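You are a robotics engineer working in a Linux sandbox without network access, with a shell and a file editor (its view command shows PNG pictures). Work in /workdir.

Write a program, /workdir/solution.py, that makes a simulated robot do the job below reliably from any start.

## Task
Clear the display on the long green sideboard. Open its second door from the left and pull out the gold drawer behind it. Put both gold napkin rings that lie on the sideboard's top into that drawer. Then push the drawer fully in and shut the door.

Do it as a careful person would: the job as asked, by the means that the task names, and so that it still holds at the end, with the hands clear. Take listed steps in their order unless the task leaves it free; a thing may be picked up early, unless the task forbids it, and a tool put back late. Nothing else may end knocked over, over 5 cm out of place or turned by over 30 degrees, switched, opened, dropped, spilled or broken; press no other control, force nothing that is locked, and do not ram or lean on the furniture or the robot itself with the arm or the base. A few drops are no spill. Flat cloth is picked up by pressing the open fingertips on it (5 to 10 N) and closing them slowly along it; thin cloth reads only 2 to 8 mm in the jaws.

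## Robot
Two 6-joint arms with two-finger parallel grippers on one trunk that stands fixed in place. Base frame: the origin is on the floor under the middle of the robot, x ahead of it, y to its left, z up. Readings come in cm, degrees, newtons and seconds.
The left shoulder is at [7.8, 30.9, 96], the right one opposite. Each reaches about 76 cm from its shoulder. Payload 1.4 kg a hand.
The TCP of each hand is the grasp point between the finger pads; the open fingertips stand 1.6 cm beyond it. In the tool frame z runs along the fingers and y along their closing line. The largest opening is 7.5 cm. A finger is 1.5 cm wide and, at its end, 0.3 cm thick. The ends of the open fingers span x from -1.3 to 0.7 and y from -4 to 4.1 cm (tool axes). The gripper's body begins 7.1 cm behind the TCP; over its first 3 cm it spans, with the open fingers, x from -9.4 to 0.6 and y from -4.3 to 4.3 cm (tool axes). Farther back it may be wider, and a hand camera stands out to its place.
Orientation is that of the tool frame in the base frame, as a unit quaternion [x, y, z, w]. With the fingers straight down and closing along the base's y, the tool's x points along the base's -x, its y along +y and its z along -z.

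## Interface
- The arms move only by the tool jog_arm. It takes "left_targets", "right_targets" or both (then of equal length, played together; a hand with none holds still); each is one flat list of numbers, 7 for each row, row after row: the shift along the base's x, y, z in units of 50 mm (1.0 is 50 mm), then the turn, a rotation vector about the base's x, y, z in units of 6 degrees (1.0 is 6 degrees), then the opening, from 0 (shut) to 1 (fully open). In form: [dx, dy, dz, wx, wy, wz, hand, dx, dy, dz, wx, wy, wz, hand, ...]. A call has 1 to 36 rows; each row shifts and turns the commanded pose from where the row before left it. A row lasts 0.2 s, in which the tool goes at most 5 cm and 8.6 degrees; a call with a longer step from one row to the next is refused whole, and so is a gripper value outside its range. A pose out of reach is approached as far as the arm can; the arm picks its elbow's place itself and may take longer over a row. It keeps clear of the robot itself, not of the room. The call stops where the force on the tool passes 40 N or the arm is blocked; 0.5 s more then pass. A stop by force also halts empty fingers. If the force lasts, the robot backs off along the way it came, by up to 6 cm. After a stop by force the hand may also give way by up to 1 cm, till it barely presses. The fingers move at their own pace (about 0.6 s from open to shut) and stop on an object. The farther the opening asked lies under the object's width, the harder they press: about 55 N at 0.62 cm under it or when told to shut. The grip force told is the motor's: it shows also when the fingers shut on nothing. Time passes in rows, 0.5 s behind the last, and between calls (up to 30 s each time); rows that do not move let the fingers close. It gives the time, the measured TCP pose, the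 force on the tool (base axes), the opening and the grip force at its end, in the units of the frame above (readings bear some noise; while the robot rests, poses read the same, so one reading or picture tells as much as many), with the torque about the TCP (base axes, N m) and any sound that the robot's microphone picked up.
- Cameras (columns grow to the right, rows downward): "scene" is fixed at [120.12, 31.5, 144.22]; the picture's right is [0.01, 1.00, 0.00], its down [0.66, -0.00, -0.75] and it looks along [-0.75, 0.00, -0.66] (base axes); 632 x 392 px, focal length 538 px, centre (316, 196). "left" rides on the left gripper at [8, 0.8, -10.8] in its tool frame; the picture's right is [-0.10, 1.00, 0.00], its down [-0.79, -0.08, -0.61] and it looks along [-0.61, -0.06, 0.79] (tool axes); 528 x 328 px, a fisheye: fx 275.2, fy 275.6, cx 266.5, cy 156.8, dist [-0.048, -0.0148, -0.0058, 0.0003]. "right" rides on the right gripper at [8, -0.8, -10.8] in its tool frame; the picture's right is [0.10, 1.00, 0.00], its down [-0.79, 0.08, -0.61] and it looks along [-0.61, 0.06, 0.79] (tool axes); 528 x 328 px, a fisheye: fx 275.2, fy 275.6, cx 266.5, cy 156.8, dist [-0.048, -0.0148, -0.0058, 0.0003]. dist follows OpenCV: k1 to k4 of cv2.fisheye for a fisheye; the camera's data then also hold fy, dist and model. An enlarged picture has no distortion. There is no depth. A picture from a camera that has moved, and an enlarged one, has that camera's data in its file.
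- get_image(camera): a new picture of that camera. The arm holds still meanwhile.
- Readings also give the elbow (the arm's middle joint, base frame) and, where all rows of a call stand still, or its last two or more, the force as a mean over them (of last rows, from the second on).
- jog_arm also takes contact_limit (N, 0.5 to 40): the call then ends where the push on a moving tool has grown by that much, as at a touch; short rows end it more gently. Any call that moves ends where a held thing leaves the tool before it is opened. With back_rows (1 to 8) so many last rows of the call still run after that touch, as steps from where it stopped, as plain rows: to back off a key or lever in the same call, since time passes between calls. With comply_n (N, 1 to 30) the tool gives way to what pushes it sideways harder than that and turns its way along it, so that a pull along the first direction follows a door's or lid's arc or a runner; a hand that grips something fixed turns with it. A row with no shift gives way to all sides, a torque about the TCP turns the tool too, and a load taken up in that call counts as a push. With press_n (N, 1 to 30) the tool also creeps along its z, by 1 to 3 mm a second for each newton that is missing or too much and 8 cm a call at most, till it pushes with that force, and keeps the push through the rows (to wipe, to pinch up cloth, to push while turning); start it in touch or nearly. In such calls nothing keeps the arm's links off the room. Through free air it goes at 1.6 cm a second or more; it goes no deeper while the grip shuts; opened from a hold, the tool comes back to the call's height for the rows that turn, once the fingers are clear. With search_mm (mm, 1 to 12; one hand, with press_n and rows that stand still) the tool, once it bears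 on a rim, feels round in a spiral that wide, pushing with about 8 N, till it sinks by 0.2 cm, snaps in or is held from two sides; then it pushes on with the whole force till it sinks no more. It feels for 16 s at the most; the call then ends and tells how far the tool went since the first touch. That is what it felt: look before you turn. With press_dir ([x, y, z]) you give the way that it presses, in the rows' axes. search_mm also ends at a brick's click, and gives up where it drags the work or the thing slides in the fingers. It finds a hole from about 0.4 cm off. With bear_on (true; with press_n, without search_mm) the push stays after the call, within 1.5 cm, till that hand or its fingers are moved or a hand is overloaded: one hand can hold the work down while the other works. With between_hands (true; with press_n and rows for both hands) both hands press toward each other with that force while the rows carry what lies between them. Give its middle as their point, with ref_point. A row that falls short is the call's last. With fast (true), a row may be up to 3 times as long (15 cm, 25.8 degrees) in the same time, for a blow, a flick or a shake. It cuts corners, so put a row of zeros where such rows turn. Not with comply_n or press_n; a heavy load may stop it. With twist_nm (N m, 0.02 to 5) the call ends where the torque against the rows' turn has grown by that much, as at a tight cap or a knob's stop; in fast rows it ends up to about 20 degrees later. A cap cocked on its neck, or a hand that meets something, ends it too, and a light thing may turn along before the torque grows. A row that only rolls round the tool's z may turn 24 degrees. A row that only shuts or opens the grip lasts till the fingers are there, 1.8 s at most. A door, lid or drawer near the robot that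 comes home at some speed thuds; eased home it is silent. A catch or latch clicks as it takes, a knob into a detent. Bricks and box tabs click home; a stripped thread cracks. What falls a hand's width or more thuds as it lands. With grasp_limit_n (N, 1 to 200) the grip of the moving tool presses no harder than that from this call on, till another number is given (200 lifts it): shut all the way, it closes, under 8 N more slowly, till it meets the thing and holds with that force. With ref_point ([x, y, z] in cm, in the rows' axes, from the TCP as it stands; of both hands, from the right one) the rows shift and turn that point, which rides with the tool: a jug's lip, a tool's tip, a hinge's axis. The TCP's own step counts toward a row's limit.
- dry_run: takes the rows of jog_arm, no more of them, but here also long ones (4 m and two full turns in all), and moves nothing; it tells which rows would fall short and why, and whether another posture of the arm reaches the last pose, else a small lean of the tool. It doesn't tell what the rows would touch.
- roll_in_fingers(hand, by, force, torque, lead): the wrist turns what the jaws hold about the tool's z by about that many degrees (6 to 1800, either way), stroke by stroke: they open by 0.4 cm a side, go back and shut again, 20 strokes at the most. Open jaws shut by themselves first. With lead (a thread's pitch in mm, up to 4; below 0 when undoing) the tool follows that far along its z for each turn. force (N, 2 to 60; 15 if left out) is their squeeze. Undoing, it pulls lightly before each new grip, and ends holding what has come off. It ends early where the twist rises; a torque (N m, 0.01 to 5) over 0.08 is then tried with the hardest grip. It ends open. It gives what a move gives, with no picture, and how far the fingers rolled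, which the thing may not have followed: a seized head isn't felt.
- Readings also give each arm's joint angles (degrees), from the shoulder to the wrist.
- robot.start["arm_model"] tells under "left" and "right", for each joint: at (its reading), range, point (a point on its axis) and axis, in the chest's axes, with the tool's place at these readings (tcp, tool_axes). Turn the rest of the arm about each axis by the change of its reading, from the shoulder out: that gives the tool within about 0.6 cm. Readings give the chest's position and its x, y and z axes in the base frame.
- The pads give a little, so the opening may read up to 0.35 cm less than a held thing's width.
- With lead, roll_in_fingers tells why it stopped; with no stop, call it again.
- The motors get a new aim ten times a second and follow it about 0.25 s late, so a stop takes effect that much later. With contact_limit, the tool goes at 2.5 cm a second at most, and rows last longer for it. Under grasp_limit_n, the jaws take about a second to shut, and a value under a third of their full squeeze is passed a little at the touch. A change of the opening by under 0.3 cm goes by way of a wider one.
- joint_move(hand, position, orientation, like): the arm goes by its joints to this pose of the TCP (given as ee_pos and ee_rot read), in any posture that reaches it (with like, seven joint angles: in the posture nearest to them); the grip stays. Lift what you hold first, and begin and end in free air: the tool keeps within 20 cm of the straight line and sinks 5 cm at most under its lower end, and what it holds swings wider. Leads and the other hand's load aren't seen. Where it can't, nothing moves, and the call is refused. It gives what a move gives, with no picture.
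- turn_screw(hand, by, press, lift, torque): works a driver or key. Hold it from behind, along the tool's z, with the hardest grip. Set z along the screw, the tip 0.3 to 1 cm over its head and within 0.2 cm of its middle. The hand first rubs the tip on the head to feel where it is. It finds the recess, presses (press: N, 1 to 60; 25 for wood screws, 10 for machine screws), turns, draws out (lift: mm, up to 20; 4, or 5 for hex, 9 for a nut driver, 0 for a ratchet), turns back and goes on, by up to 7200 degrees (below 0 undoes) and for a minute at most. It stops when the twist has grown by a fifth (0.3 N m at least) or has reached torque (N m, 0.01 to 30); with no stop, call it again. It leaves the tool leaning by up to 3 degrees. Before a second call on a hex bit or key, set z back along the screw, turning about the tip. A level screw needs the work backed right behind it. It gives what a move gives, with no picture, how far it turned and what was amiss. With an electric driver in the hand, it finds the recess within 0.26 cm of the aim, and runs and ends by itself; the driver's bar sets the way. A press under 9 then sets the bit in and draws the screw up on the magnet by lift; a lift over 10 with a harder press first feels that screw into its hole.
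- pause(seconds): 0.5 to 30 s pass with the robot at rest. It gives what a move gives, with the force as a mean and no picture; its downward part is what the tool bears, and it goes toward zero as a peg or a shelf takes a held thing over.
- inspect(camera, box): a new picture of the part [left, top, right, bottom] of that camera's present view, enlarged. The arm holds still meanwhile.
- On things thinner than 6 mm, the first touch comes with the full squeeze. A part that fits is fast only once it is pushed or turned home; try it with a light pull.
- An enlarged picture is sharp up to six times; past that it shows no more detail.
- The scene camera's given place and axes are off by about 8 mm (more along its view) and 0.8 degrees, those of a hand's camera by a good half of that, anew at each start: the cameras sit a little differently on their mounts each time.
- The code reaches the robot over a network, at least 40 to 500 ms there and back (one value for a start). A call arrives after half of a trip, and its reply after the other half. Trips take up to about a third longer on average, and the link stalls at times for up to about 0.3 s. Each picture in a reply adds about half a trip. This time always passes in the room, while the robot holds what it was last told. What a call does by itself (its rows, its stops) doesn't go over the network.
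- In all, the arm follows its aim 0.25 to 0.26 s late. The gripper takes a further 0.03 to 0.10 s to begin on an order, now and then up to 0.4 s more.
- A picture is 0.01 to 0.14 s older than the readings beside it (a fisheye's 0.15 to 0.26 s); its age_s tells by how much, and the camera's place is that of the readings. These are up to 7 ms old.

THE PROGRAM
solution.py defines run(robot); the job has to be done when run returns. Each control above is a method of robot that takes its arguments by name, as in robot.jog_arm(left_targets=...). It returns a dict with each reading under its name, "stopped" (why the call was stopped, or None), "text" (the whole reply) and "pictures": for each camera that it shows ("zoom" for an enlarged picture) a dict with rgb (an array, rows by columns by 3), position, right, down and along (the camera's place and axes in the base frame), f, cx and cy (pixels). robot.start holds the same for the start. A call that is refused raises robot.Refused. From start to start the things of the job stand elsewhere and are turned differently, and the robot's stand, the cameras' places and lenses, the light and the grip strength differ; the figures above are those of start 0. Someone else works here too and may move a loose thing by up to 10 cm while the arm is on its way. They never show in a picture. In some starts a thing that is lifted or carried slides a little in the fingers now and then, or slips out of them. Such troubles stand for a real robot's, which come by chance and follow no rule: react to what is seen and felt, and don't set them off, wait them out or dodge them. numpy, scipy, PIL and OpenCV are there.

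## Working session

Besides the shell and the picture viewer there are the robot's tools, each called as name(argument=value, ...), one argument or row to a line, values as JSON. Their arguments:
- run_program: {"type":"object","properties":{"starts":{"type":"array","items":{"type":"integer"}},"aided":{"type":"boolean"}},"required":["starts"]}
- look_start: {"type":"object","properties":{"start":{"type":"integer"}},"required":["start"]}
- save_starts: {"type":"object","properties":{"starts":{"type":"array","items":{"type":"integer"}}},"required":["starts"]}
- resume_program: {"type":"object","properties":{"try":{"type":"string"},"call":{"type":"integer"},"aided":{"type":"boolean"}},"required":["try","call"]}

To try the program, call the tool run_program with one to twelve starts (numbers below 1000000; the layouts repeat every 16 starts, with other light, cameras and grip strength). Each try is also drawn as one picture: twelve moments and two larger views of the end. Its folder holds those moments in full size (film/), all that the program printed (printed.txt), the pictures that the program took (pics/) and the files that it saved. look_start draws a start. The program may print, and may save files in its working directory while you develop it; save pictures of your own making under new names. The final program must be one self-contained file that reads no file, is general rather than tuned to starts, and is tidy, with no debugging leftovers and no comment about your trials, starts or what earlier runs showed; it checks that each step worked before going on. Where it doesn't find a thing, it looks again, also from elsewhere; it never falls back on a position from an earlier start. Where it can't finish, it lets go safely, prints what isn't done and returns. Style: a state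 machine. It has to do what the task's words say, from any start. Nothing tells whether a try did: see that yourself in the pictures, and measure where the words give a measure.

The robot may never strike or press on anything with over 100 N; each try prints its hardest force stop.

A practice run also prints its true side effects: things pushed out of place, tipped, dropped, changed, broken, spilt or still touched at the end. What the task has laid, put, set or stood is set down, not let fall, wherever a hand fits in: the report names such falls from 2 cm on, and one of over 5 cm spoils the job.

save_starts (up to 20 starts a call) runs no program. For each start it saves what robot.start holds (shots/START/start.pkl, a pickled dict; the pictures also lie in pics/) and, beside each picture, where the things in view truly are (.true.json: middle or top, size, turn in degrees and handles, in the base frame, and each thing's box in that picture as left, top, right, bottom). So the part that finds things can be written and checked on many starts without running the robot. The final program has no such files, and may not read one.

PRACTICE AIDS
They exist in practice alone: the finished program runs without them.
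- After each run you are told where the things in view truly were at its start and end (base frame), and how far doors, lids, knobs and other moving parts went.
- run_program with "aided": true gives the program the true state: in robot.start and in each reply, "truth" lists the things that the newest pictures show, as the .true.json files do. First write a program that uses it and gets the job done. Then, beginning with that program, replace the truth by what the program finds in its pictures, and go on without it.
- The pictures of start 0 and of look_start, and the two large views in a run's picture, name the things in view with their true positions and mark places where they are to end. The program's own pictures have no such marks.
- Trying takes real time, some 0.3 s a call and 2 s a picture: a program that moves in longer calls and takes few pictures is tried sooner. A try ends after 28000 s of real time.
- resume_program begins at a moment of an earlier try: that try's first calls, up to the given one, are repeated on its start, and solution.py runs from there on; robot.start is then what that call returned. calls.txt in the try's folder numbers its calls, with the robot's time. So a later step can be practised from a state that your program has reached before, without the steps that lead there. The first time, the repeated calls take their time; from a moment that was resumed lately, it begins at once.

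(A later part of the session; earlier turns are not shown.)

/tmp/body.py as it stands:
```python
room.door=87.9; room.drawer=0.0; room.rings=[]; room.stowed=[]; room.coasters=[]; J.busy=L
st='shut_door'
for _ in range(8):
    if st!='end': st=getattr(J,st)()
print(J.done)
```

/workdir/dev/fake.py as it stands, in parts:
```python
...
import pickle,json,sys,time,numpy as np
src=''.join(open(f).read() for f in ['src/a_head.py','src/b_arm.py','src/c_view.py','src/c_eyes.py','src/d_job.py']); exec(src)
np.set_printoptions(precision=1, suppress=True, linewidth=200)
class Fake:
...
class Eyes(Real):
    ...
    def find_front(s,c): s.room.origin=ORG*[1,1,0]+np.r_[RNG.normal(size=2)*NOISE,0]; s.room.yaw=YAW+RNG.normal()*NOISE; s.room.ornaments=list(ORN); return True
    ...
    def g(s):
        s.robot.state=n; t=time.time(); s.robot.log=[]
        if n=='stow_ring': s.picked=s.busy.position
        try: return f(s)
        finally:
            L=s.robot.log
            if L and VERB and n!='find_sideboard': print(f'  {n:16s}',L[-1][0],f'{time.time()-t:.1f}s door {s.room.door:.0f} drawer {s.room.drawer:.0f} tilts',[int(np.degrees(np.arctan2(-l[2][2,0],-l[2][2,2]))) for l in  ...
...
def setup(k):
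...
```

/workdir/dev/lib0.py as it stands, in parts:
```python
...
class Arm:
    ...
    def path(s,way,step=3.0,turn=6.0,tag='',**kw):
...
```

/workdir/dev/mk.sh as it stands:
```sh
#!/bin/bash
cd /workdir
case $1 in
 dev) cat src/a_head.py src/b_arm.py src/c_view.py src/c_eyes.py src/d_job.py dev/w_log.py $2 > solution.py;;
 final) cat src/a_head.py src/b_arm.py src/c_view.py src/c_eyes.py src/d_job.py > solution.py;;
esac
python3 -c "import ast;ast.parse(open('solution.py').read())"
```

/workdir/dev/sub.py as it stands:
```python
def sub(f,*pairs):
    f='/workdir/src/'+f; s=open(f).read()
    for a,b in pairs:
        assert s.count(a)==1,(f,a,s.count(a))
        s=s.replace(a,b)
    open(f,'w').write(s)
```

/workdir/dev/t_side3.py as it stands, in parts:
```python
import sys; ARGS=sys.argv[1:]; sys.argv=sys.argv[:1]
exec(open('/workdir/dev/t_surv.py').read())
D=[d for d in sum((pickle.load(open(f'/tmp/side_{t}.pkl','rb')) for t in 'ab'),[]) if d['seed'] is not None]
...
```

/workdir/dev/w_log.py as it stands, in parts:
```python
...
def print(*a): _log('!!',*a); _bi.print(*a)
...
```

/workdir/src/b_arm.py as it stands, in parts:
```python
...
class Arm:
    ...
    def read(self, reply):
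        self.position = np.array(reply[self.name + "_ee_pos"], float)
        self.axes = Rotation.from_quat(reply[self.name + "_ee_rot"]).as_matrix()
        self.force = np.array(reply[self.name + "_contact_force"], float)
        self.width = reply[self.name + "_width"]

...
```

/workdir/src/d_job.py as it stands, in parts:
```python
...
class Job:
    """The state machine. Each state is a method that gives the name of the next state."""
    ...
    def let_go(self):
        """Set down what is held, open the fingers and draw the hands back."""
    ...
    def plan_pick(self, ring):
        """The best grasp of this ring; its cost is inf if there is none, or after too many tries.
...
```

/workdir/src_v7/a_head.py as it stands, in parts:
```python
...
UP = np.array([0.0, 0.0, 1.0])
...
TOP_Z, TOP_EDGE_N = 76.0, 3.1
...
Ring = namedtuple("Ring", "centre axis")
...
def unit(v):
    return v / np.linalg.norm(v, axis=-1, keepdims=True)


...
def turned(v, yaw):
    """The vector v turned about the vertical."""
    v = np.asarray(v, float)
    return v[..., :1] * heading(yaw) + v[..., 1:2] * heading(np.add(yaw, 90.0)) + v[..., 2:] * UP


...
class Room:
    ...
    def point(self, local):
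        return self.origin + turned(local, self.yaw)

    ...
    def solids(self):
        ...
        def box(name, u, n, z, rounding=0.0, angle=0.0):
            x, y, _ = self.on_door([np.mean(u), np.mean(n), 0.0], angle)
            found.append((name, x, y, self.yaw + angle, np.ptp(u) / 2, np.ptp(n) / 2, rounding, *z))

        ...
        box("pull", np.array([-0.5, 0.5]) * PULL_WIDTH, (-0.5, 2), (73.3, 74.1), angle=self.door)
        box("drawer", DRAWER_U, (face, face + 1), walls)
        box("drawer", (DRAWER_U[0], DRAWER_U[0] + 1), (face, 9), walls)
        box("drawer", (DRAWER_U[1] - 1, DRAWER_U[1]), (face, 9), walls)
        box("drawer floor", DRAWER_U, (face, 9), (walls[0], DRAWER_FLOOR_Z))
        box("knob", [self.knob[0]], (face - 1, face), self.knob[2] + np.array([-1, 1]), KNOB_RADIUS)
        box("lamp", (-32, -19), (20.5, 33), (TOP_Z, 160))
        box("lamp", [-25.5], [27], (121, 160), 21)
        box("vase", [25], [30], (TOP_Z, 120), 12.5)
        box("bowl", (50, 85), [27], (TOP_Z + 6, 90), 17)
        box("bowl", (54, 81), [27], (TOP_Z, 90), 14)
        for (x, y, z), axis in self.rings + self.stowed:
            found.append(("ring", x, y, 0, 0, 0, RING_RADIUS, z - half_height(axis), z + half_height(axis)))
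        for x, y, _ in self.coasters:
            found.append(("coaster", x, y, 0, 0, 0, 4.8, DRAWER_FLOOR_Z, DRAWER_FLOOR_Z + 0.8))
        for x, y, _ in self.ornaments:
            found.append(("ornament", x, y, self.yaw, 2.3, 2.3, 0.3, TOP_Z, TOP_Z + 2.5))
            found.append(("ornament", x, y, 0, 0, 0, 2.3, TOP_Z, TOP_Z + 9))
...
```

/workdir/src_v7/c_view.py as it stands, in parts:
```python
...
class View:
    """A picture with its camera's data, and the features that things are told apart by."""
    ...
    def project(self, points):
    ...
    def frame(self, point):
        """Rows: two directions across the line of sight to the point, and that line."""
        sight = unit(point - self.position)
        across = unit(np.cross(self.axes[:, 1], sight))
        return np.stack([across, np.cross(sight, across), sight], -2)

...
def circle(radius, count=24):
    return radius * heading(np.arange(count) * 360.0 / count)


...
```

View /workdir/v/a.png

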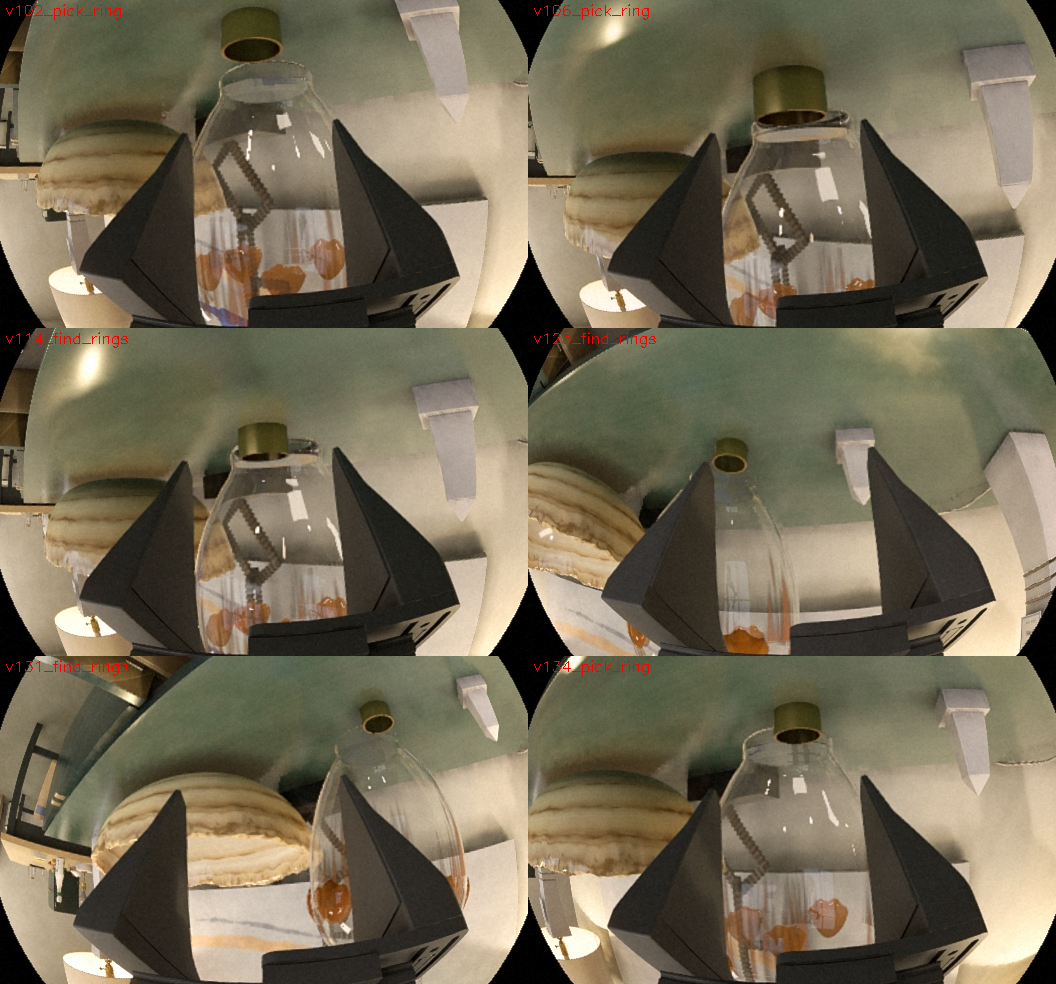

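```bash
cd /workdir && sed -n 1,110p src/c_view.py; cat dev/pk.py
```

```text
# ---------------------------------------------------------------- pictures

class View:
    """A picture with its camera's data, and the features that things are told apart by."""

    def __init__(self, picture):
        self.position = np.array(picture["position"], float)
        self.axes = np.array([picture[key] for key in ("right", "down", "along")], float).T
        self.focal = np.array([picture["f"], picture.get("fy", picture["f"])])
        self.centre = np.array([picture["cx"], picture["cy"]])
        self.lens = picture["dist"] if picture.get("model") == "fisheye" else None
        logs = cv2.GaussianBlur(np.log(np.asarray(picture["rgb"], np.float32) + 8), (0, 0), 0.8)
        self.colours = red, green, blue = np.moveaxis(logs, -1, 0)
        self.light = (red + green) / 2
        self.gold = self.light - blue
        self.pale = (red + blue) / 2 - green + 0.1 * self.light

    def project(self, points):
        x, y, z = np.moveaxis((points - self.position) @ self.axes, -1, 0)
        off = np.hypot(x, y) + 1e-9
        angle = np.minimum(np.arctan2(off, z), 1.45)
        if self.lens is None:
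            radius = np.tan(angle)
        else:
            radius = np.where(angle < 1.0, angle * np.polyval([*self.lens[::-1], 1.0], angle ** 2), 9.0)
        return self.centre + self.focal * vectors(x, y) * (radius / off)[..., None]

    def frame(self, point):
        """Rows: two directions across the line of sight to the point, and that line."""
        sight = unit(point - self.position)
        across = unit(np.cross(self.axes[:, 1], sight))
        return np.stack([across, np.cross(sight, across), sight], -2)

    def at_height(self, point, z):
        """The point slid along its line of sight to this height."""
        return self.position + (point - self.position) * (z - self.position[2]) / (point[2] - self.position[2])

    def angle_between(self, a, b):
        return np.arccos(unit(a - self.position) @ unit(b - self.position))

    def sample(self, image, points):
        return pixel_values(image, self.project(points))

    def blobs(self, image, centres, radius, least, most=6):
        """The centres at which a thing of this radius stands out in the image, strongest first."""
        around = circle(radius, 12)[:, :2] @ self.frame(centres)[:, :2]
        core, middle, outside = (self.sample(image, centres[:, None] + size * around) for size in (0.25, 0.55, 1.5))
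        contrast = np.nan_to_num((core + middle).mean(1) / 2 - np.sort(outside, 1)[:, 7])
        found = []
        while len(found) < most and contrast.max() > least:
            found.append(centres[contrast.argmax()])
            apart = np.linalg.norm((centres - found[-1]) @ self.frame(found[-1])[:2].T, axis=1)
            contrast[apart < 1.3 * radius] = 0.0
        return found

    def outline(self, shape, count=48):
        """Points along the silhouette of a convex shape, and its outward normals in the picture."""
        pixels = self.project(shape)
        hull = cv2.convexHull(pixels.astype(np.float32), returnPoints=False)[:, 0]
        loop = np.r_[hull, hull[0]]
        sides = np.diff(pixels[loop], axis=0) + 1e-9
        length = np.r_[0.0, np.cumsum(np.linalg.norm(sides, axis=1))]
        at = (np.arange(count) + 0.5) / count * length[-1]
        points = vectors(*(np.interp(at, length, shape[loop, k]) for k in range(3)))
        return points, unit(sides[np.searchsorted(length, at) - 1])[:, ::-1] * [1, -1]

    def fit(self, image, shapes, reach, contrast, depth=0.15):
        """The shift that lays the shapes' outlines on a fall of the image's value, and how well (0 to 1).

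        It is sought within reach across the line of sight, and within about that share of the range along it;
        where the outline leaves the range in doubt, the given one is kept.
        """
        shift = np.zeros(3)
        steps = vectors(*grid(np.linspace(-1, 1, 9), np.linspace(-1, 1, 9), np.linspace(-1, 1, 5 if depth else 1)))
        for level in range(5):
            points, normals = map(np.concatenate, zip(*(self.outline(shape + shift) for shape in shapes)))
            middle = points.mean(0)
            distance = np.linalg.norm(middle - self.position)
            span = np.array([reach, reach, depth * distance]) * np.array([0.45, 0.45, 0.55]) ** level
            shifts = (steps * span) @ self.frame(middle)
            pixels = self.project(points + shifts[:, None])
            gap = normals * max(1.5, self.focal[0] / distance * max(span[0] / 4, 0.1))
            fall = np.nan_to_num(pixel_values(image, pixels - gap) - pixel_values(image, pixels + gap))
            scores = np.tanh(fall / contrast).mean(1)
            along = (shift + shifts) @ self.frame(middle)[2] / (depth * distance or np.inf)
            best = (scores - 0.02 * along ** 2).argmax()
            shift += shifts[best]
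        return shift, scores[best]

    def fit_fingers(self, arm):
        """How well this hand's fingers show (0 to 1), and by them its camera's offset in the tool frame."""
        corners = np.array([(FINGER_OUTLINE + [0, arm.width / 2, 0]) * [1, side, 1] for side in (-1, 1)])
        corners = arm.position + corners @ arm.axes.T
        sides, counts = np.diff(corners, axis=1), [10, 5, 1, 10, 10]
        shares = np.concatenate([(np.arange(count) + 0.5) / count for count in counts])[:, None]
        starts, sides = (np.repeat(part, counts, axis=1) for part in (corners[:, :-1], sides))
        points = starts + shares * sides
        normals = unit(self.project(points + 0.05 * sides) - self.project(points))[..., ::-1] * [1, -1]
        steps = vectors(*grid(np.linspace(-1.3, 1.3, 11), np.linspace(-1.3, 1.3, 11), np.linspace(-2, 2, 9)))
        offset = np.zeros(3)
        for level in range(5):
            offsets = offset + 0.4 ** level * steps @ self.axes.T
            pixels, gap = self.project(points - offsets[:, None, None]), normals * max(1.3, 4 * 0.5 ** level)
            change = np.nan_to_num([pixel_values(image, pixels + gap) - pixel_values(image, pixels - gap)
                                    for image in self.colours])
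            scores = np.tanh(np.sqrt(change.mean(0) ** 2 + 9 * change.var(0)) / 0.3).mean((1, 2))
            offset = offsets[scores.argmax()]
        return scores.max(), offset @ arm.axes
# montage of logged pictures: pk.py COLS WIDTH run:n ...
import sys,glob,pickle,cv2,numpy as np
cols,w=int(sys.argv[1]),int(sys.argv[2]); T=[]
for a in sys.argv[3:]:
    r,ns=a.split(':')
    for n in ns.split(','):
        d=pickle.load(open(glob.glob(f'runs/{r}/v{int(n):03d}_*.pkl')[0],'rb'))
        t=cv2.resize(cv2.imdecode(d['png'],1)[...,::-1],(w,w*328//528),interpolation=cv2.INTER_AREA); cv2.putText(t,f'{r[9:]}:{n}',(3,14),0,0.5,(0,255,255),1); T.append(t)
while len(T)%cols: T.append(0*T[0])
cv2.imwrite('v/a.png',np.vstack([np.hstack(T[i:i+cols]) for i in range(0,len(T),cols)]))
```

```bash
cd /workdir && cat > dev/t_vase2.py <<'E'
import sys; sys.argv=sys.argv[:1]
exec(open('dev/fake.py').read().split("if __name__")[0])
ims=[]
for k in (2,3,4,15):
    st=setup(k); v=View(st['pictures']['scene']); im=np.asarray(st['pictures']['scene']['rgb'])[:,:,::-1].copy()
    c=ORG*[1,1,0]+turned([24.8,29.9,0],YAW); S=4
    mid=v.project(c+92*UP); im=cv2.resize(im,None,fx=S,fy=S,interpolation=cv2.INTER_CUBIC)
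    for z,r in ((76,5.6),(79,6.6),(82,8),(86,9.8),(90,11.0),(96,11.8)):
        f=v.frame(c+z*UP); side=unit(np.cross(f[2],UP))
        for s in (-1,1):
            p=(v.project(c+z*UP+s*r*side)+.5)*S; cv2.circle(im,tuple(int(x) for x in p),3,(0,0,255),-1)
    pad=np.pad(im,((400,400),(400,400),(0,0))); x,y=(mid*S+400).astype(int); ims.append(pad[max(y-350,0):y+350,x-250:x+250] if 250<x<pad.shape[1]-250 and y>350 else np.zeros((700,500,3),np.uint8)); print(k,mid,ims[-1].shape)
cv2.imwrite('v/a.png',np.hstack([cv2.resize(i,(500,700)) for i in ims]))
E
python3 dev/t_vase2.py
```

```text
2 [564.2 136.6] (700, 500, 3)
3 [627.5  97.6] (700, 500, 3)
4 [679.  183.9] (700, 500, 3)
15 [583.5  43.1] (700, 500, 3)
```

View /workdir/v/a.png

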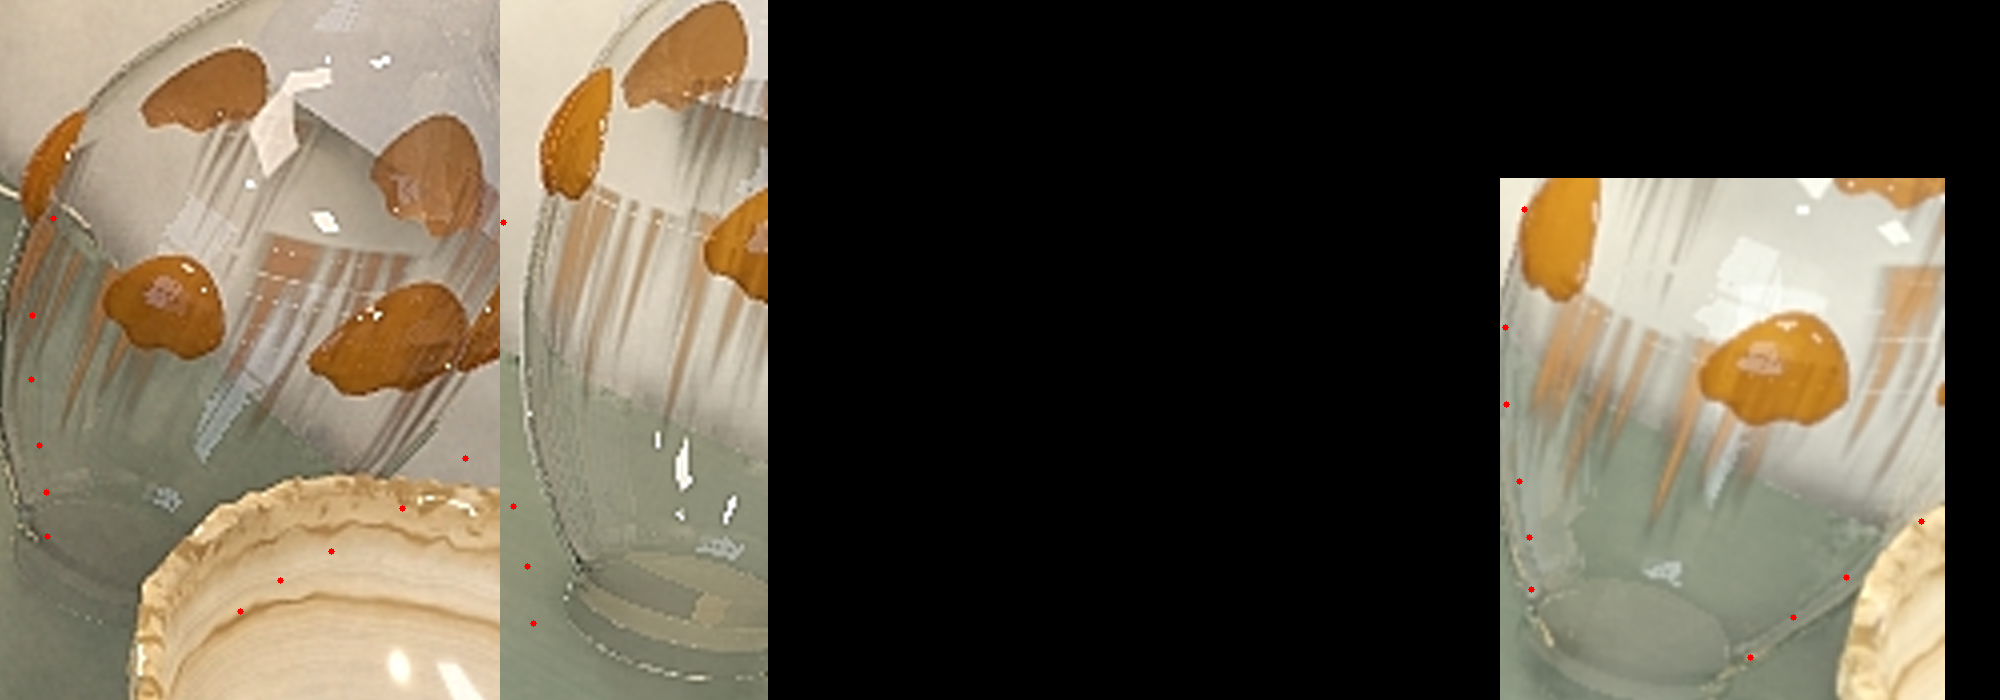

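```bash
cd /workdir && cat > dev/t_vase3.py <<'E'
import sys; sys.argv=sys.argv[:1]
exec(open('dev/fake.py').read().split("if __name__")[0])
for k in (2,3,11,13):
    st=setup(k); J=Job(Fake(st)); J.eyes.find_front('scene'); room=J.room; room.door=88.; room.drawer=24.; room.ornaments=[]
    o=[]
    for u,nn in ((15.5,16),(17,17.8),(18.2,19.3),(19,20.3),(20,21.3),(25,16),(25,18),(25,19.5),(13,26)):
        r=Ring(room.point([u,nn,77.25]),UP); room.rings=[r]; g=J.plan_pick(r); a=g.axes
        ti=np.degrees(np.arctan2(-a[2,0],-a[2,2]))
        o.append('%s t%3.0f s%.1f c%3.0f'%(g.arm.name[0],ti,g.short,g.cost) if np.isfinite(g.cost) else ' '*16)
    print('%2d'%k,*o,sep='|')
E
python3 dev/t_vase3.py; python3 - <<'E'
import sys; sys.path.insert(0,'/workdir/dev')
from sub import sub
sub('a_head.py',
 ('''        box("vase", [25], [30], (TOP_Z, 120), 12.5)
''','''        for bottom, radius in ((TOP_Z, 7.5), (80, 9.5), (84, 11.3), (90, 12.5)):
            box("vase", [25], [30], (bottom, 120), radius)
'''))
E
echo; python3 dev/t_vase3.py
```

```text
 2|l t 42 s0.0 c  1|l t 45 s0.0 c  7|l t 45 s1.1 c 54|l t 51 s2.2 c179|l t 45 s3.5 c323|l t 54 s0.4 c 17|l t 54 s2.2 c178|l t 57 s3.5 c324|l t 45 s1.1 c 54
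 3|l t 42 s0.0 c  1|l t 45 s0.0 c  7|l t 45 s2.2 c171|l t 45 s3.5 c317|l t 54 s3.5 c325|r t 66 s0.4 c 22|l t 60 s2.2 c182|l t 60 s3.5 c328|l t 45 s2.2 c171
11|l t 42 s0.0 c  1|l t 45 s0.0 c  6|l t 45 s1.1 c 53|l t 51 s2.2 c178|                |l t 54 s0.0 c 12|l t 54 s2.2 c176|l t 57 s3.5 c323|l t 48 s2.2 c176
13|l t 42 s0.0 c  1|l t 45 s0.0 c  6|l t 45 s1.1 c 53|l t 48 s2.2 c178|l t 54 s3.5 c324|l t 63 s0.4 c 23|l t 66 s2.2 c184|l t 66 s3.5 c330|l t 51 s2.2 c173

 2|l t 42 s0.0 c  1|l t 48 s0.0 c  4|l t 51 s0.0 c  9|l t 51 s0.8 c 21|l t 54 s2.2 c177|l t 51 s0.0 c  8|l t 54 s0.8 c 23|l t 54 s1.1 c 64|l t 51 s0.0 c  9
 3|l t 42 s0.0 c  1|l t 48 s0.0 c  4|l t 51 s0.0 c 10|l t 51 s0.8 c 23|l t 54 s2.2 c178|l t 51 s0.0 c 13|l t 54 s1.1 c 57|l t 54 s2.2 c181|l t 51 s0.0 c 10
11|l t 39 s0.0 c  1|l t 48 s0.0 c  4|l t 51 s0.0 c  9|l t 51 s0.8 c 21|l t 54 s2.2 c177|l t 51 s0.0 c  7|l t 54 s0.8 c 22|l t 54 s2.2 c177|l t 51 s0.8 c 21
13|l t 39 s0.0 c  1|l t 48 s0.0 c  4|l t 51 s0.0 c  9|l t 51 s0.8 c 21|l t 54 s2.2 c177|l t 54 s0.4 c 19|l t 54 s2.2 c178|l t 54 s3.5 c322|l t 51 s0.4 c 19
```

```bash
cd /workdir && dev/mk.sh dev
```

```text
(no output)
```

run_program(
  starts=[43,35,33,32],
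  aided=true,
)

```text
start 43: the program ran to its end; ended at 269 s after 138 calls; force stops 0; side effects: none; picture: runs/050_start43/film.png
truly, at the start (base frame, cm): second sideboard door middle [59.4, 27.8, 48.4], turned to 0.0 degrees (shut 0.0, open 100.0); napkin ring middle [72.3, 27.9, 77.2], turned 138.0 degrees; napkin ring middle [61.0, 41.9, 77.2], turned 31.0 degrees; small marble obelisk middle [62.1, 53.9, 80.5], turned -45.0 degrees
truly, at the end (base frame, cm): second sideboard door middle [59.4, 27.8, 48.4], turned to 0.0 degrees (shut 0.0, open 100.0)
truly, parts that move: second sideboard door turns from 0 (shut) to 100 (open) degrees: 0 at the start, 0 to 89.8 on the way, 0 at the end; first sideboard door turns from 0 (shut) to 108 (open) degrees: 0 at the start, 0 to 0 on the way, 0 at the end; napkin drawer slides from 0 (shut) to 280 (open) mm: 0 at the start, 0 to 0 on the way, 0 at the end; coaster drawer slides from 0 (shut) to 280 (open) mm: 0 at the start, 0 to 234.4 on the way, -0 at the end; left lamp price tag turns from -2 (shut) to 150 (open) degrees: -0 at the start, -0 to -0 on the way, -0 at the end
The job is done.

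start 35: the program ran to its end; ended at 287 s after 149 calls; force stops 0; side effects: none; picture: runs/050_start35/film.png
truly, at the start (base frame, cm): second sideboard door middle [55.8, 3.1, 48.4], turned to 0.0 degrees (shut 0.0, open 100.0); napkin ring middle [60.4, 14.4, 77.2], turned -127.0 degrees; napkin ring middle [50.3, 17.2, 77.2], turned -36.0 degrees; small marble obelisk middle [58.8, 36.1, 80.5], turned -45.0 degrees; left marble lamp middle [39.6, 54.0, 114.3], turned -45.0 degrees; left lamp price tag middle [43.7, 50.0, 111.6], turned to -0.0 degrees (shut -2.0, open 150.0)
truly, at the end (base frame, cm): second sideboard door middle [55.8, 3.1, 48.4], turned to 0.0 degrees (shut 0.0, open 100.0); left marble lamp middle [39.6, 54.0, 114.3], turned -45.0 degrees; left lamp price tag middle [43.7, 50.0, 111.6], turned to -0.0 degrees (shut -2.0, open 150.0); small marble obelisk middle [58.8, 36.1, 80.5], turned -45.0 degrees
truly, parts that move: second sideboard door turns from 0 (shut) to 100 (open) degrees: 0 at the start, 0 to 89.9 on the way, 0 at the end; left lamp price tag turns from -2 (shut) to 150 (open) degrees: -0 at the start, -0 to -0 on the way, -0 at the end; first sideboard door turns from 0 (shut) to 108 (open) degrees: 0 at the start, 0 to 0 on the way, 0 at the end; coaster drawer slides from 0 (shut) to 280 (open) mm: 0 at the start, 0 to 240.4 on the way, -0 at the end; napkin drawer slides from 0 (shut) to 280 (open) mm: 0 at the start, 0 to 0 on the way, 0 at the end
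pick_ring: the ring is not seen where it lay
The job is done.

start 33: the program ran to its end; ended at 276 s after 140 calls; force stops 0; side effects: none; picture: runs/050_start33/film.png
truly, at the start (base frame, cm): second sideboard door middle [62.9, 31.3, 48.4], turned to 0.0 degrees (shut 0.0, open 100.0); napkin ring middle [67.1, 40.8, 77.2], turned -19.0 degrees; napkin ring middle [55.8, 57.9, 77.2], turned -105.0 degrees; small marble obelisk middle [51.9, 71.1, 80.5], turned -45.0 degrees; left lamp price tag middle [50.7, 78.3, 111.6], turned to -0.0 degrees (shut -2.0, open 150.0); left marble lamp middle [46.7, 82.3, 114.3], turned -45.0 degrees
truly, at the end (base frame, cm): second sideboard door middle [62.9, 31.3, 48.4], turned to 0.0 degrees (shut 0.0, open 100.0)
truly, parts that move: second sideboard door turns from 0 (shut) to 100 (open) degrees: 0 at the start, 0 to 89 on the way, 0 at the end; left lamp price tag turns from -2 (shut) to 150 (open) degrees: -0 at the start, -0 to -0 on the way, -0 at the end; first sideboard door turns from 0 (shut) to 108 (open) degrees: 0 at the start, 0 to 0 on the way, 0 at the end; coaster drawer slides from 0 (shut) to 280 (open) mm: 0 at the start, 0 to 241 on the way, -0 at the end; napkin drawer slides from 0 (shut) to 280 (open) mm: 0 at the start, 0 to 0 on the way, 0 at the end
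The job is done.

start 32: the program ran to its end; ended at 256 s after 137 calls; force stops 0; side effects: none; picture: runs/050_start32/film.png
truly, at the start (base frame, cm): second sideboard door middle [57.3, 61.7, 48.4], turned to 0.0 degrees (shut 0.0, open 100.0); napkin ring middle [34.4, 69.8, 77.2], turned -10.0 degrees; napkin ring middle [27.8, 76.1, 77.2], turned 69.0 degrees; left marble lamp middle [9.8, 86.2, 114.3], turned 0.0 degrees; small marble obelisk middle [19.3, 82.0, 80.5], turned 0.0 degrees
truly, at the end (base frame, cm): second sideboard door middle [57.3, 61.6, 48.4], turned to 0.0 degrees (shut 0.0, open 100.0)
truly, parts that move: second sideboard door turns from 0 (shut) to 100 (open) degrees: 0 at the start, 0 to 82.8 on the way, 0 at the end; first sideboard door turns from 0 (shut) to 108 (open) degrees: 0 at the start, 0 to 0 on the way, 0 at the end; coaster drawer slides from 0 (shut) to 280 (open) mm: 0 at the start, 0 to 206.2 on the way, -0 at the end; napkin drawer slides from 0 (shut) to 280 (open) mm: 0 at the start, 0 to 0 on the way, 0 at the end; left lamp price tag turns from -2 (shut) to 150 (open) degrees: -0 at the start, -0 to -0 on the way, -0 at the end
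The job is done.
```

```bash
cd /workdir && cat dev/resume.py; cat dev/x_960.py; sed -n '108,124p' runs/049_start43/calls.txt | cut -c1-150; grep -n "ring #" runs/050_start43/log.txt | cut -c1-160
```

```text
# resume.py run call body.py : builds solution.py that restores the room of that moment and runs the body
import sys,glob,pickle,os,subprocess,numpy as np
r,n,body=sys.argv[1],int(sys.argv[2]),sys.argv[3]
f=[f for f in sorted(glob.glob(f'/workdir/runs/{r}/v*.pkl')) if int(os.path.basename(f)[1:4])<=n][-1]
d=pickle.load(open(f,'rb'))
s=f'''
from numpy import array
def run(robot):
    global _J
    _J=J=Job(_Spy(robot)); room=J.room; vars(room).update({d['room']!r})
    room.rings=[Ring(*x) for x in room.rings]; room.stowed=[Ring(*x) for x in room.stowed]
    J.eyes.scene_origin={d['scene_origin']!r}
    L,R=J.arms
    for a in J.arms: a.parked=bool(np.abs(a.joints-a.home).max()<8)
    try:
'''+''.join('        '+l for l in open(body))+'''
    except Exception: print(_tb.format_exc()[-900:])
'''
open('/tmp/extra.py','w').write(s); subprocess.run(['/workdir/dev/mk.sh','dev','/tmp/extra.py'])
room.stowed=[Ring(room.point([19.3,-7.0,65.25]),UP)]; room.rings=[]
J.busy=L; L.parked=False
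state='find_rings'
while state not in('push_drawer',):
    J.visits[state]+=1
    if J.visits[state]>10: break
    try: state=getattr(J,state)()
    except Trouble as e: print(state,e); J.let_go(); state='find_rings'
108 177.9 s jog_arm
109 178.9 s jog_arm
110 181.1 s jog_arm
111 183.0 s jog_arm
112 185.1 s jog_arm
113 186.3 s pause
114 186.5 s get_image
115 188.2 s pause
116 188.4 s get_image
117 192.0 s jog_arm
118 193.2 s pause
119 193.4 s get_image
120 196.4 s jog_arm
121 197.6 s pause
122 197.7 s get_image
123 200.2 s jog_arm
124 201.3 s pause
74:== pick_ring #67
76: -- ring #70 [13.2 13.3 76.5] [0. 0. 1.] orn [([ 6., 23.])] TRUE [([31.2, 12.1, 77.2]), ([13.3, 14. , 77.2])]
79: -- ring #74 [13.1 13.6 76.6] [0. 0. 1.] orn [([ 6., 23.])] TRUE [([31.2, 12.1, 77.2]), ([13.3, 14. , 77.2])]
83:== stow_ring #76
90:== check_ring #81
97:== pick_ring #86
99: -- ring #89 [30.8 11.9 75.9] [0. 0. 1.] orn [([ 6., 23.])] TRUE [([31.2, 12.1, 77.2]), ([18.7, -6.8, 65.2])]
102: -- ring #93 [31.  12.5 76. ] [0. 0. 1.] orn [([ 6., 23.])] TRUE [([31.2, 12.1, 77.2]), ([18.7, -6.8, 65.2])]
107:== stow_ring #96
114:== check_ring #101
```

```bash
cd /workdir && cat > /tmp/body.py <<'E'
room.stowed=[Ring(room.point([25.5,-2.2,65.25]),UP)]; room.rings=[]
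J.busy=L; L.parked=False
state='find_rings'
while state not in('push_drawer',):
    J.visits[state]+=1
    if J.visits[state]>10: break
    try: state=getattr(J,state)()
    except Trouble as e: print(state,e); J.let_go(); state='find_rings'
E
python3 dev/resume.py 049_start43 96 /tmp/body.py
```

```text
(no output)
```

resume_program(
  try="049_start43",
  call=96,
  aided=true,
)

```text
start 43: the program ran to its end; ended at 210 s after 33 calls; force stops 0; side effects: napkin ring was dropped, not set down; napkin ring was let fall 14 cm into its place; picture: runs/051_start43/film.png
truly, at the start (base frame, cm): second sideboard door middle [59.4, 27.8, 48.4], turned to 0.0 degrees (shut 0.0, open 100.0); napkin ring middle [72.3, 27.9, 77.2], turned 138.0 degrees; napkin ring middle [61.0, 41.9, 77.2], turned 31.0 degrees; small marble obelisk middle [62.1, 53.9, 80.5], turned -45.0 degrees
truly, at the end (base frame, cm): second sideboard door middle [58.9, -7.0, 48.4], turned to 90.0 degrees (shut 0.0, open 100.0); coaster drawer middle [57.8, 28.2, 64.8], slid to 23.93 (shut 0.0, open 28.0); napkin ring middle [58.5, 21.5, 65.2], turned 116.0 degrees; inner drawer top [56.4, 26.8, 64.0], turned -45.0 degrees; napkin ring middle [49.9, 20.7, 65.2], turned -3.0 degrees; marble coaster middle [41.1, 34.0, 64.4], turned -45.0 degrees; marble coaster middle [63.6, 11.5, 64.4], turned -45.0 degrees; small marble obelisk middle [62.1, 53.9, 80.5], turned -45.0 degrees; tall glass vase middle [80.9, 45.4, 97.1], turned -45.0 degrees
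truly, parts that move: second sideboard door turns from 0 (shut) to 100 (open) degrees: 0 at the start, 0 to 90 on the way, 90 at the end; first sideboard door turns from 0 (shut) to 108 (open) degrees: 0 at the start, 0 to 0 on the way, 0 at the end; coaster drawer slides from 0 (shut) to 280 (open) mm: 236.7 at the start, 236.7 to 239.3 on the way, 239.3 at the end
stow_ring the left arm was stopped (stopped in row 2 (left hand): the held thing left the tool; the commanded pose is now the measured one)
```

```bash
cd /workdir && sed -E 's/  +/ /g; s/\[ /[/g; s/ \]/]/g; s/orn .* TRUE/TRUE/; s/[()]//g' runs/051_start43/log.txt | grep -v "^ end" | cut -c1-170
```

```text
== find_rings #0
 -- survey #2 [[[18. , 19.2, 75.2], 'flat'], [[24.8, -3.3, 64.7], 'flat']] TRUE [[25.9, -1.9, 65.2], [18.2, 19.3, 77.2]]
== pick_ring #2
 #3 166s l n=8 [15.3 15.1 84.4] lag [0.1 0.1 0.6] F [3. 3. 1.] w 6.8 t51 e76 
 -- ring #5 [18.2 19.1 75.8] [0. 0. 1.] TRUE [[25.9, -1.9, 65.2], [18.2, 19.3, 77.2]]
 #6 169s l n=5 [16.6 16.8 79.3] lag [-0.2 -0.2 0.] F [-5. -7. 3.] w 6.8 t50 e68 
 -- ring #8 [18.4 19.3 76.] [0. 0. 1.] TRUE [[25.9, -1.9, 65.2], [18.2, 19.3, 77.2]]
 #9 172s l n=7 [18.1 19.1 77.1] lag [0. 0.2 0.3] F [-4. -6. 2.] w 6.8 t51 e58 
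 #10 174s l n=3 [18.2 19.1 77.1] lag [0. 0.1 0.3] F [-3. -4. 2.] w 4.61 t51 e58 
== stow_ring #10
 #11 177s l n=4 [17.7 18.6 79.2] lag [-0.5 -0.5 -2.] F [-2. 0. -3.] w 2.84 t49 e58 
 #12 178s l n=19 [17.9 18.5 79.6] lag [0. 0. 0.] F [-3. -4. 0.] w 0.0 t50 e58 ['stopped in row 2 left hand: the held thing left the tool; ']
!! stow_ring the left arm was stopped stopped in row 2 left hand: the held thing left the tool; the commanded pose is now the measured one
 #13 180s l n=6 [14.8 13.9 83.] lag [-0.2 -0. -1.2] F [5. 6. -3.] w 0.0 t49 e77 
== find_rings #13
 -- survey #15 [[[17.6, 18.3, 76.], 'flat'], []] TRUE [[25.9, -1.9, 65.2], [17.8, 18.8, 77.2]]
== pick_ring #15
 #16 183s l n=1 [14.9 14. 83.5] lag [-0. -0.3 -0.6] F [-0. -1. -0.] w 6.8 t48 e75 
 -- ring #18 [17.5 18.4 76.] [0. 0. 1.] TRUE [[25.9, -1.9, 65.2], [17.8, 18.8, 77.2]]
 #19 187s l n=5 [16. 16.1 79.5] lag [-0.1 -0.3 -0.1] F [-3. -5. 2.] w 6.8 t47 e67 
 -- ring #21 [17.6 18.7 76.1] [0. 0. 1.] TRUE [[25.9, -1.9, 65.2], [17.8, 18.8, 77.2]]
 #22 190s l n=8 [17.5 18.4 77.] lag [0.1 0. 0.1] F [-3. -6. 2.] w 6.8 t48 e58 
 #23 192s l n=3 [17.5 18.4 77.1] lag [0.1 0.1 0.2] F [-3. -4. 1.] w 4.61 t48 e57 
== stow_ring #23
 #24 194s l n=4 [17.2 17.8 78.8] lag [-0.3 -0.6 -2.3] F [0. -1. -3.] w 4.61 t46 e56 
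 #25 199s l n=21 [19.6 -8.7 67.9] lag [-0.5 -0. -0.3] F [-3. -2. 4.] w 4.61 t47 e110 
 #26 201s l n=6 [19.6 -8.7 65.] lag [-0.5 -0. -0.5] F [-2. -1. 3.] w 4.61 t47 e108 
 #27 202s l n=3 [19.6 -8.5 65.] lag [-0.5 0.2 -0.5] F [-2. 0. 1.] w 6.23 t47 e108 
 #28 205s l n=8 [20.1 -8.4 76.6] lag [-0. 0.3 -0.7] F [2. 1. -3.] w 6.23 t48 e113 
== check_ring #28
 #29 207s l n=6 [16.7 -9.7 81.3] lag [-0.1 0. -0.2] F [-7. -3. 1.] w 7.49 t10 e76 
 -- survey #31 [[], [[24.7, -3.2, 64.3], 'flat', [19.1, -9.8, 65.2], 'flat']] TRUE [[25.9, -2.2, 65.2], [20.4, -8.8, 65.2]]
== find_rings #31
 -- survey #33 [[], [[24.8, -3.2, 64.1], 'flat', [19.1, -9.8, 65.2], 'flat']] TRUE [[25.9, -2.2, 65.2], [20.4, -8.8, 65.2]]
```

```bash
cd /workdir && dev/mk.sh final && cp solution.py dev/final_5.py && rm -rf src_v7 && cp -r src src_v7 && awk 'length>120{print FILENAME": "FNR}' solution.py; python3 - <<'E'
import ast,re,collections
s=open('solution.py').read(); t=ast.parse(s)
names=[n.name for n in ast.walk(t) if isinstance(n,(ast.FunctionDef,ast.ClassDef))]
names+=[x.id for n in t.body if isinstance(n,ast.Assign) for tt in n.targets for x in ast.walk(tt) if isinstance(x,ast.Name)]
names+=[(a.asname or a.name) for n in t.body if isinstance(n,(ast.Import,ast.ImportFrom)) for a in n.names]
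print('unused:',[n for n in names if len(re.findall(r'\b'+n+r'\b',s))<2 and n!='__init__'])
print([l for l in s.split('\n') if re.search(r'open\(|truth|pickle|_log|LG\b',l)])
print(len(s.split('\n')))
E
ls runs | sed -E 's/.*start//' | sort -n | awk '$1>980000' | tr '\n' ' '
```

```text
unused: []
['    def swing_door_open(self):', '    def check_door_open(self):']
1634
982450 
```

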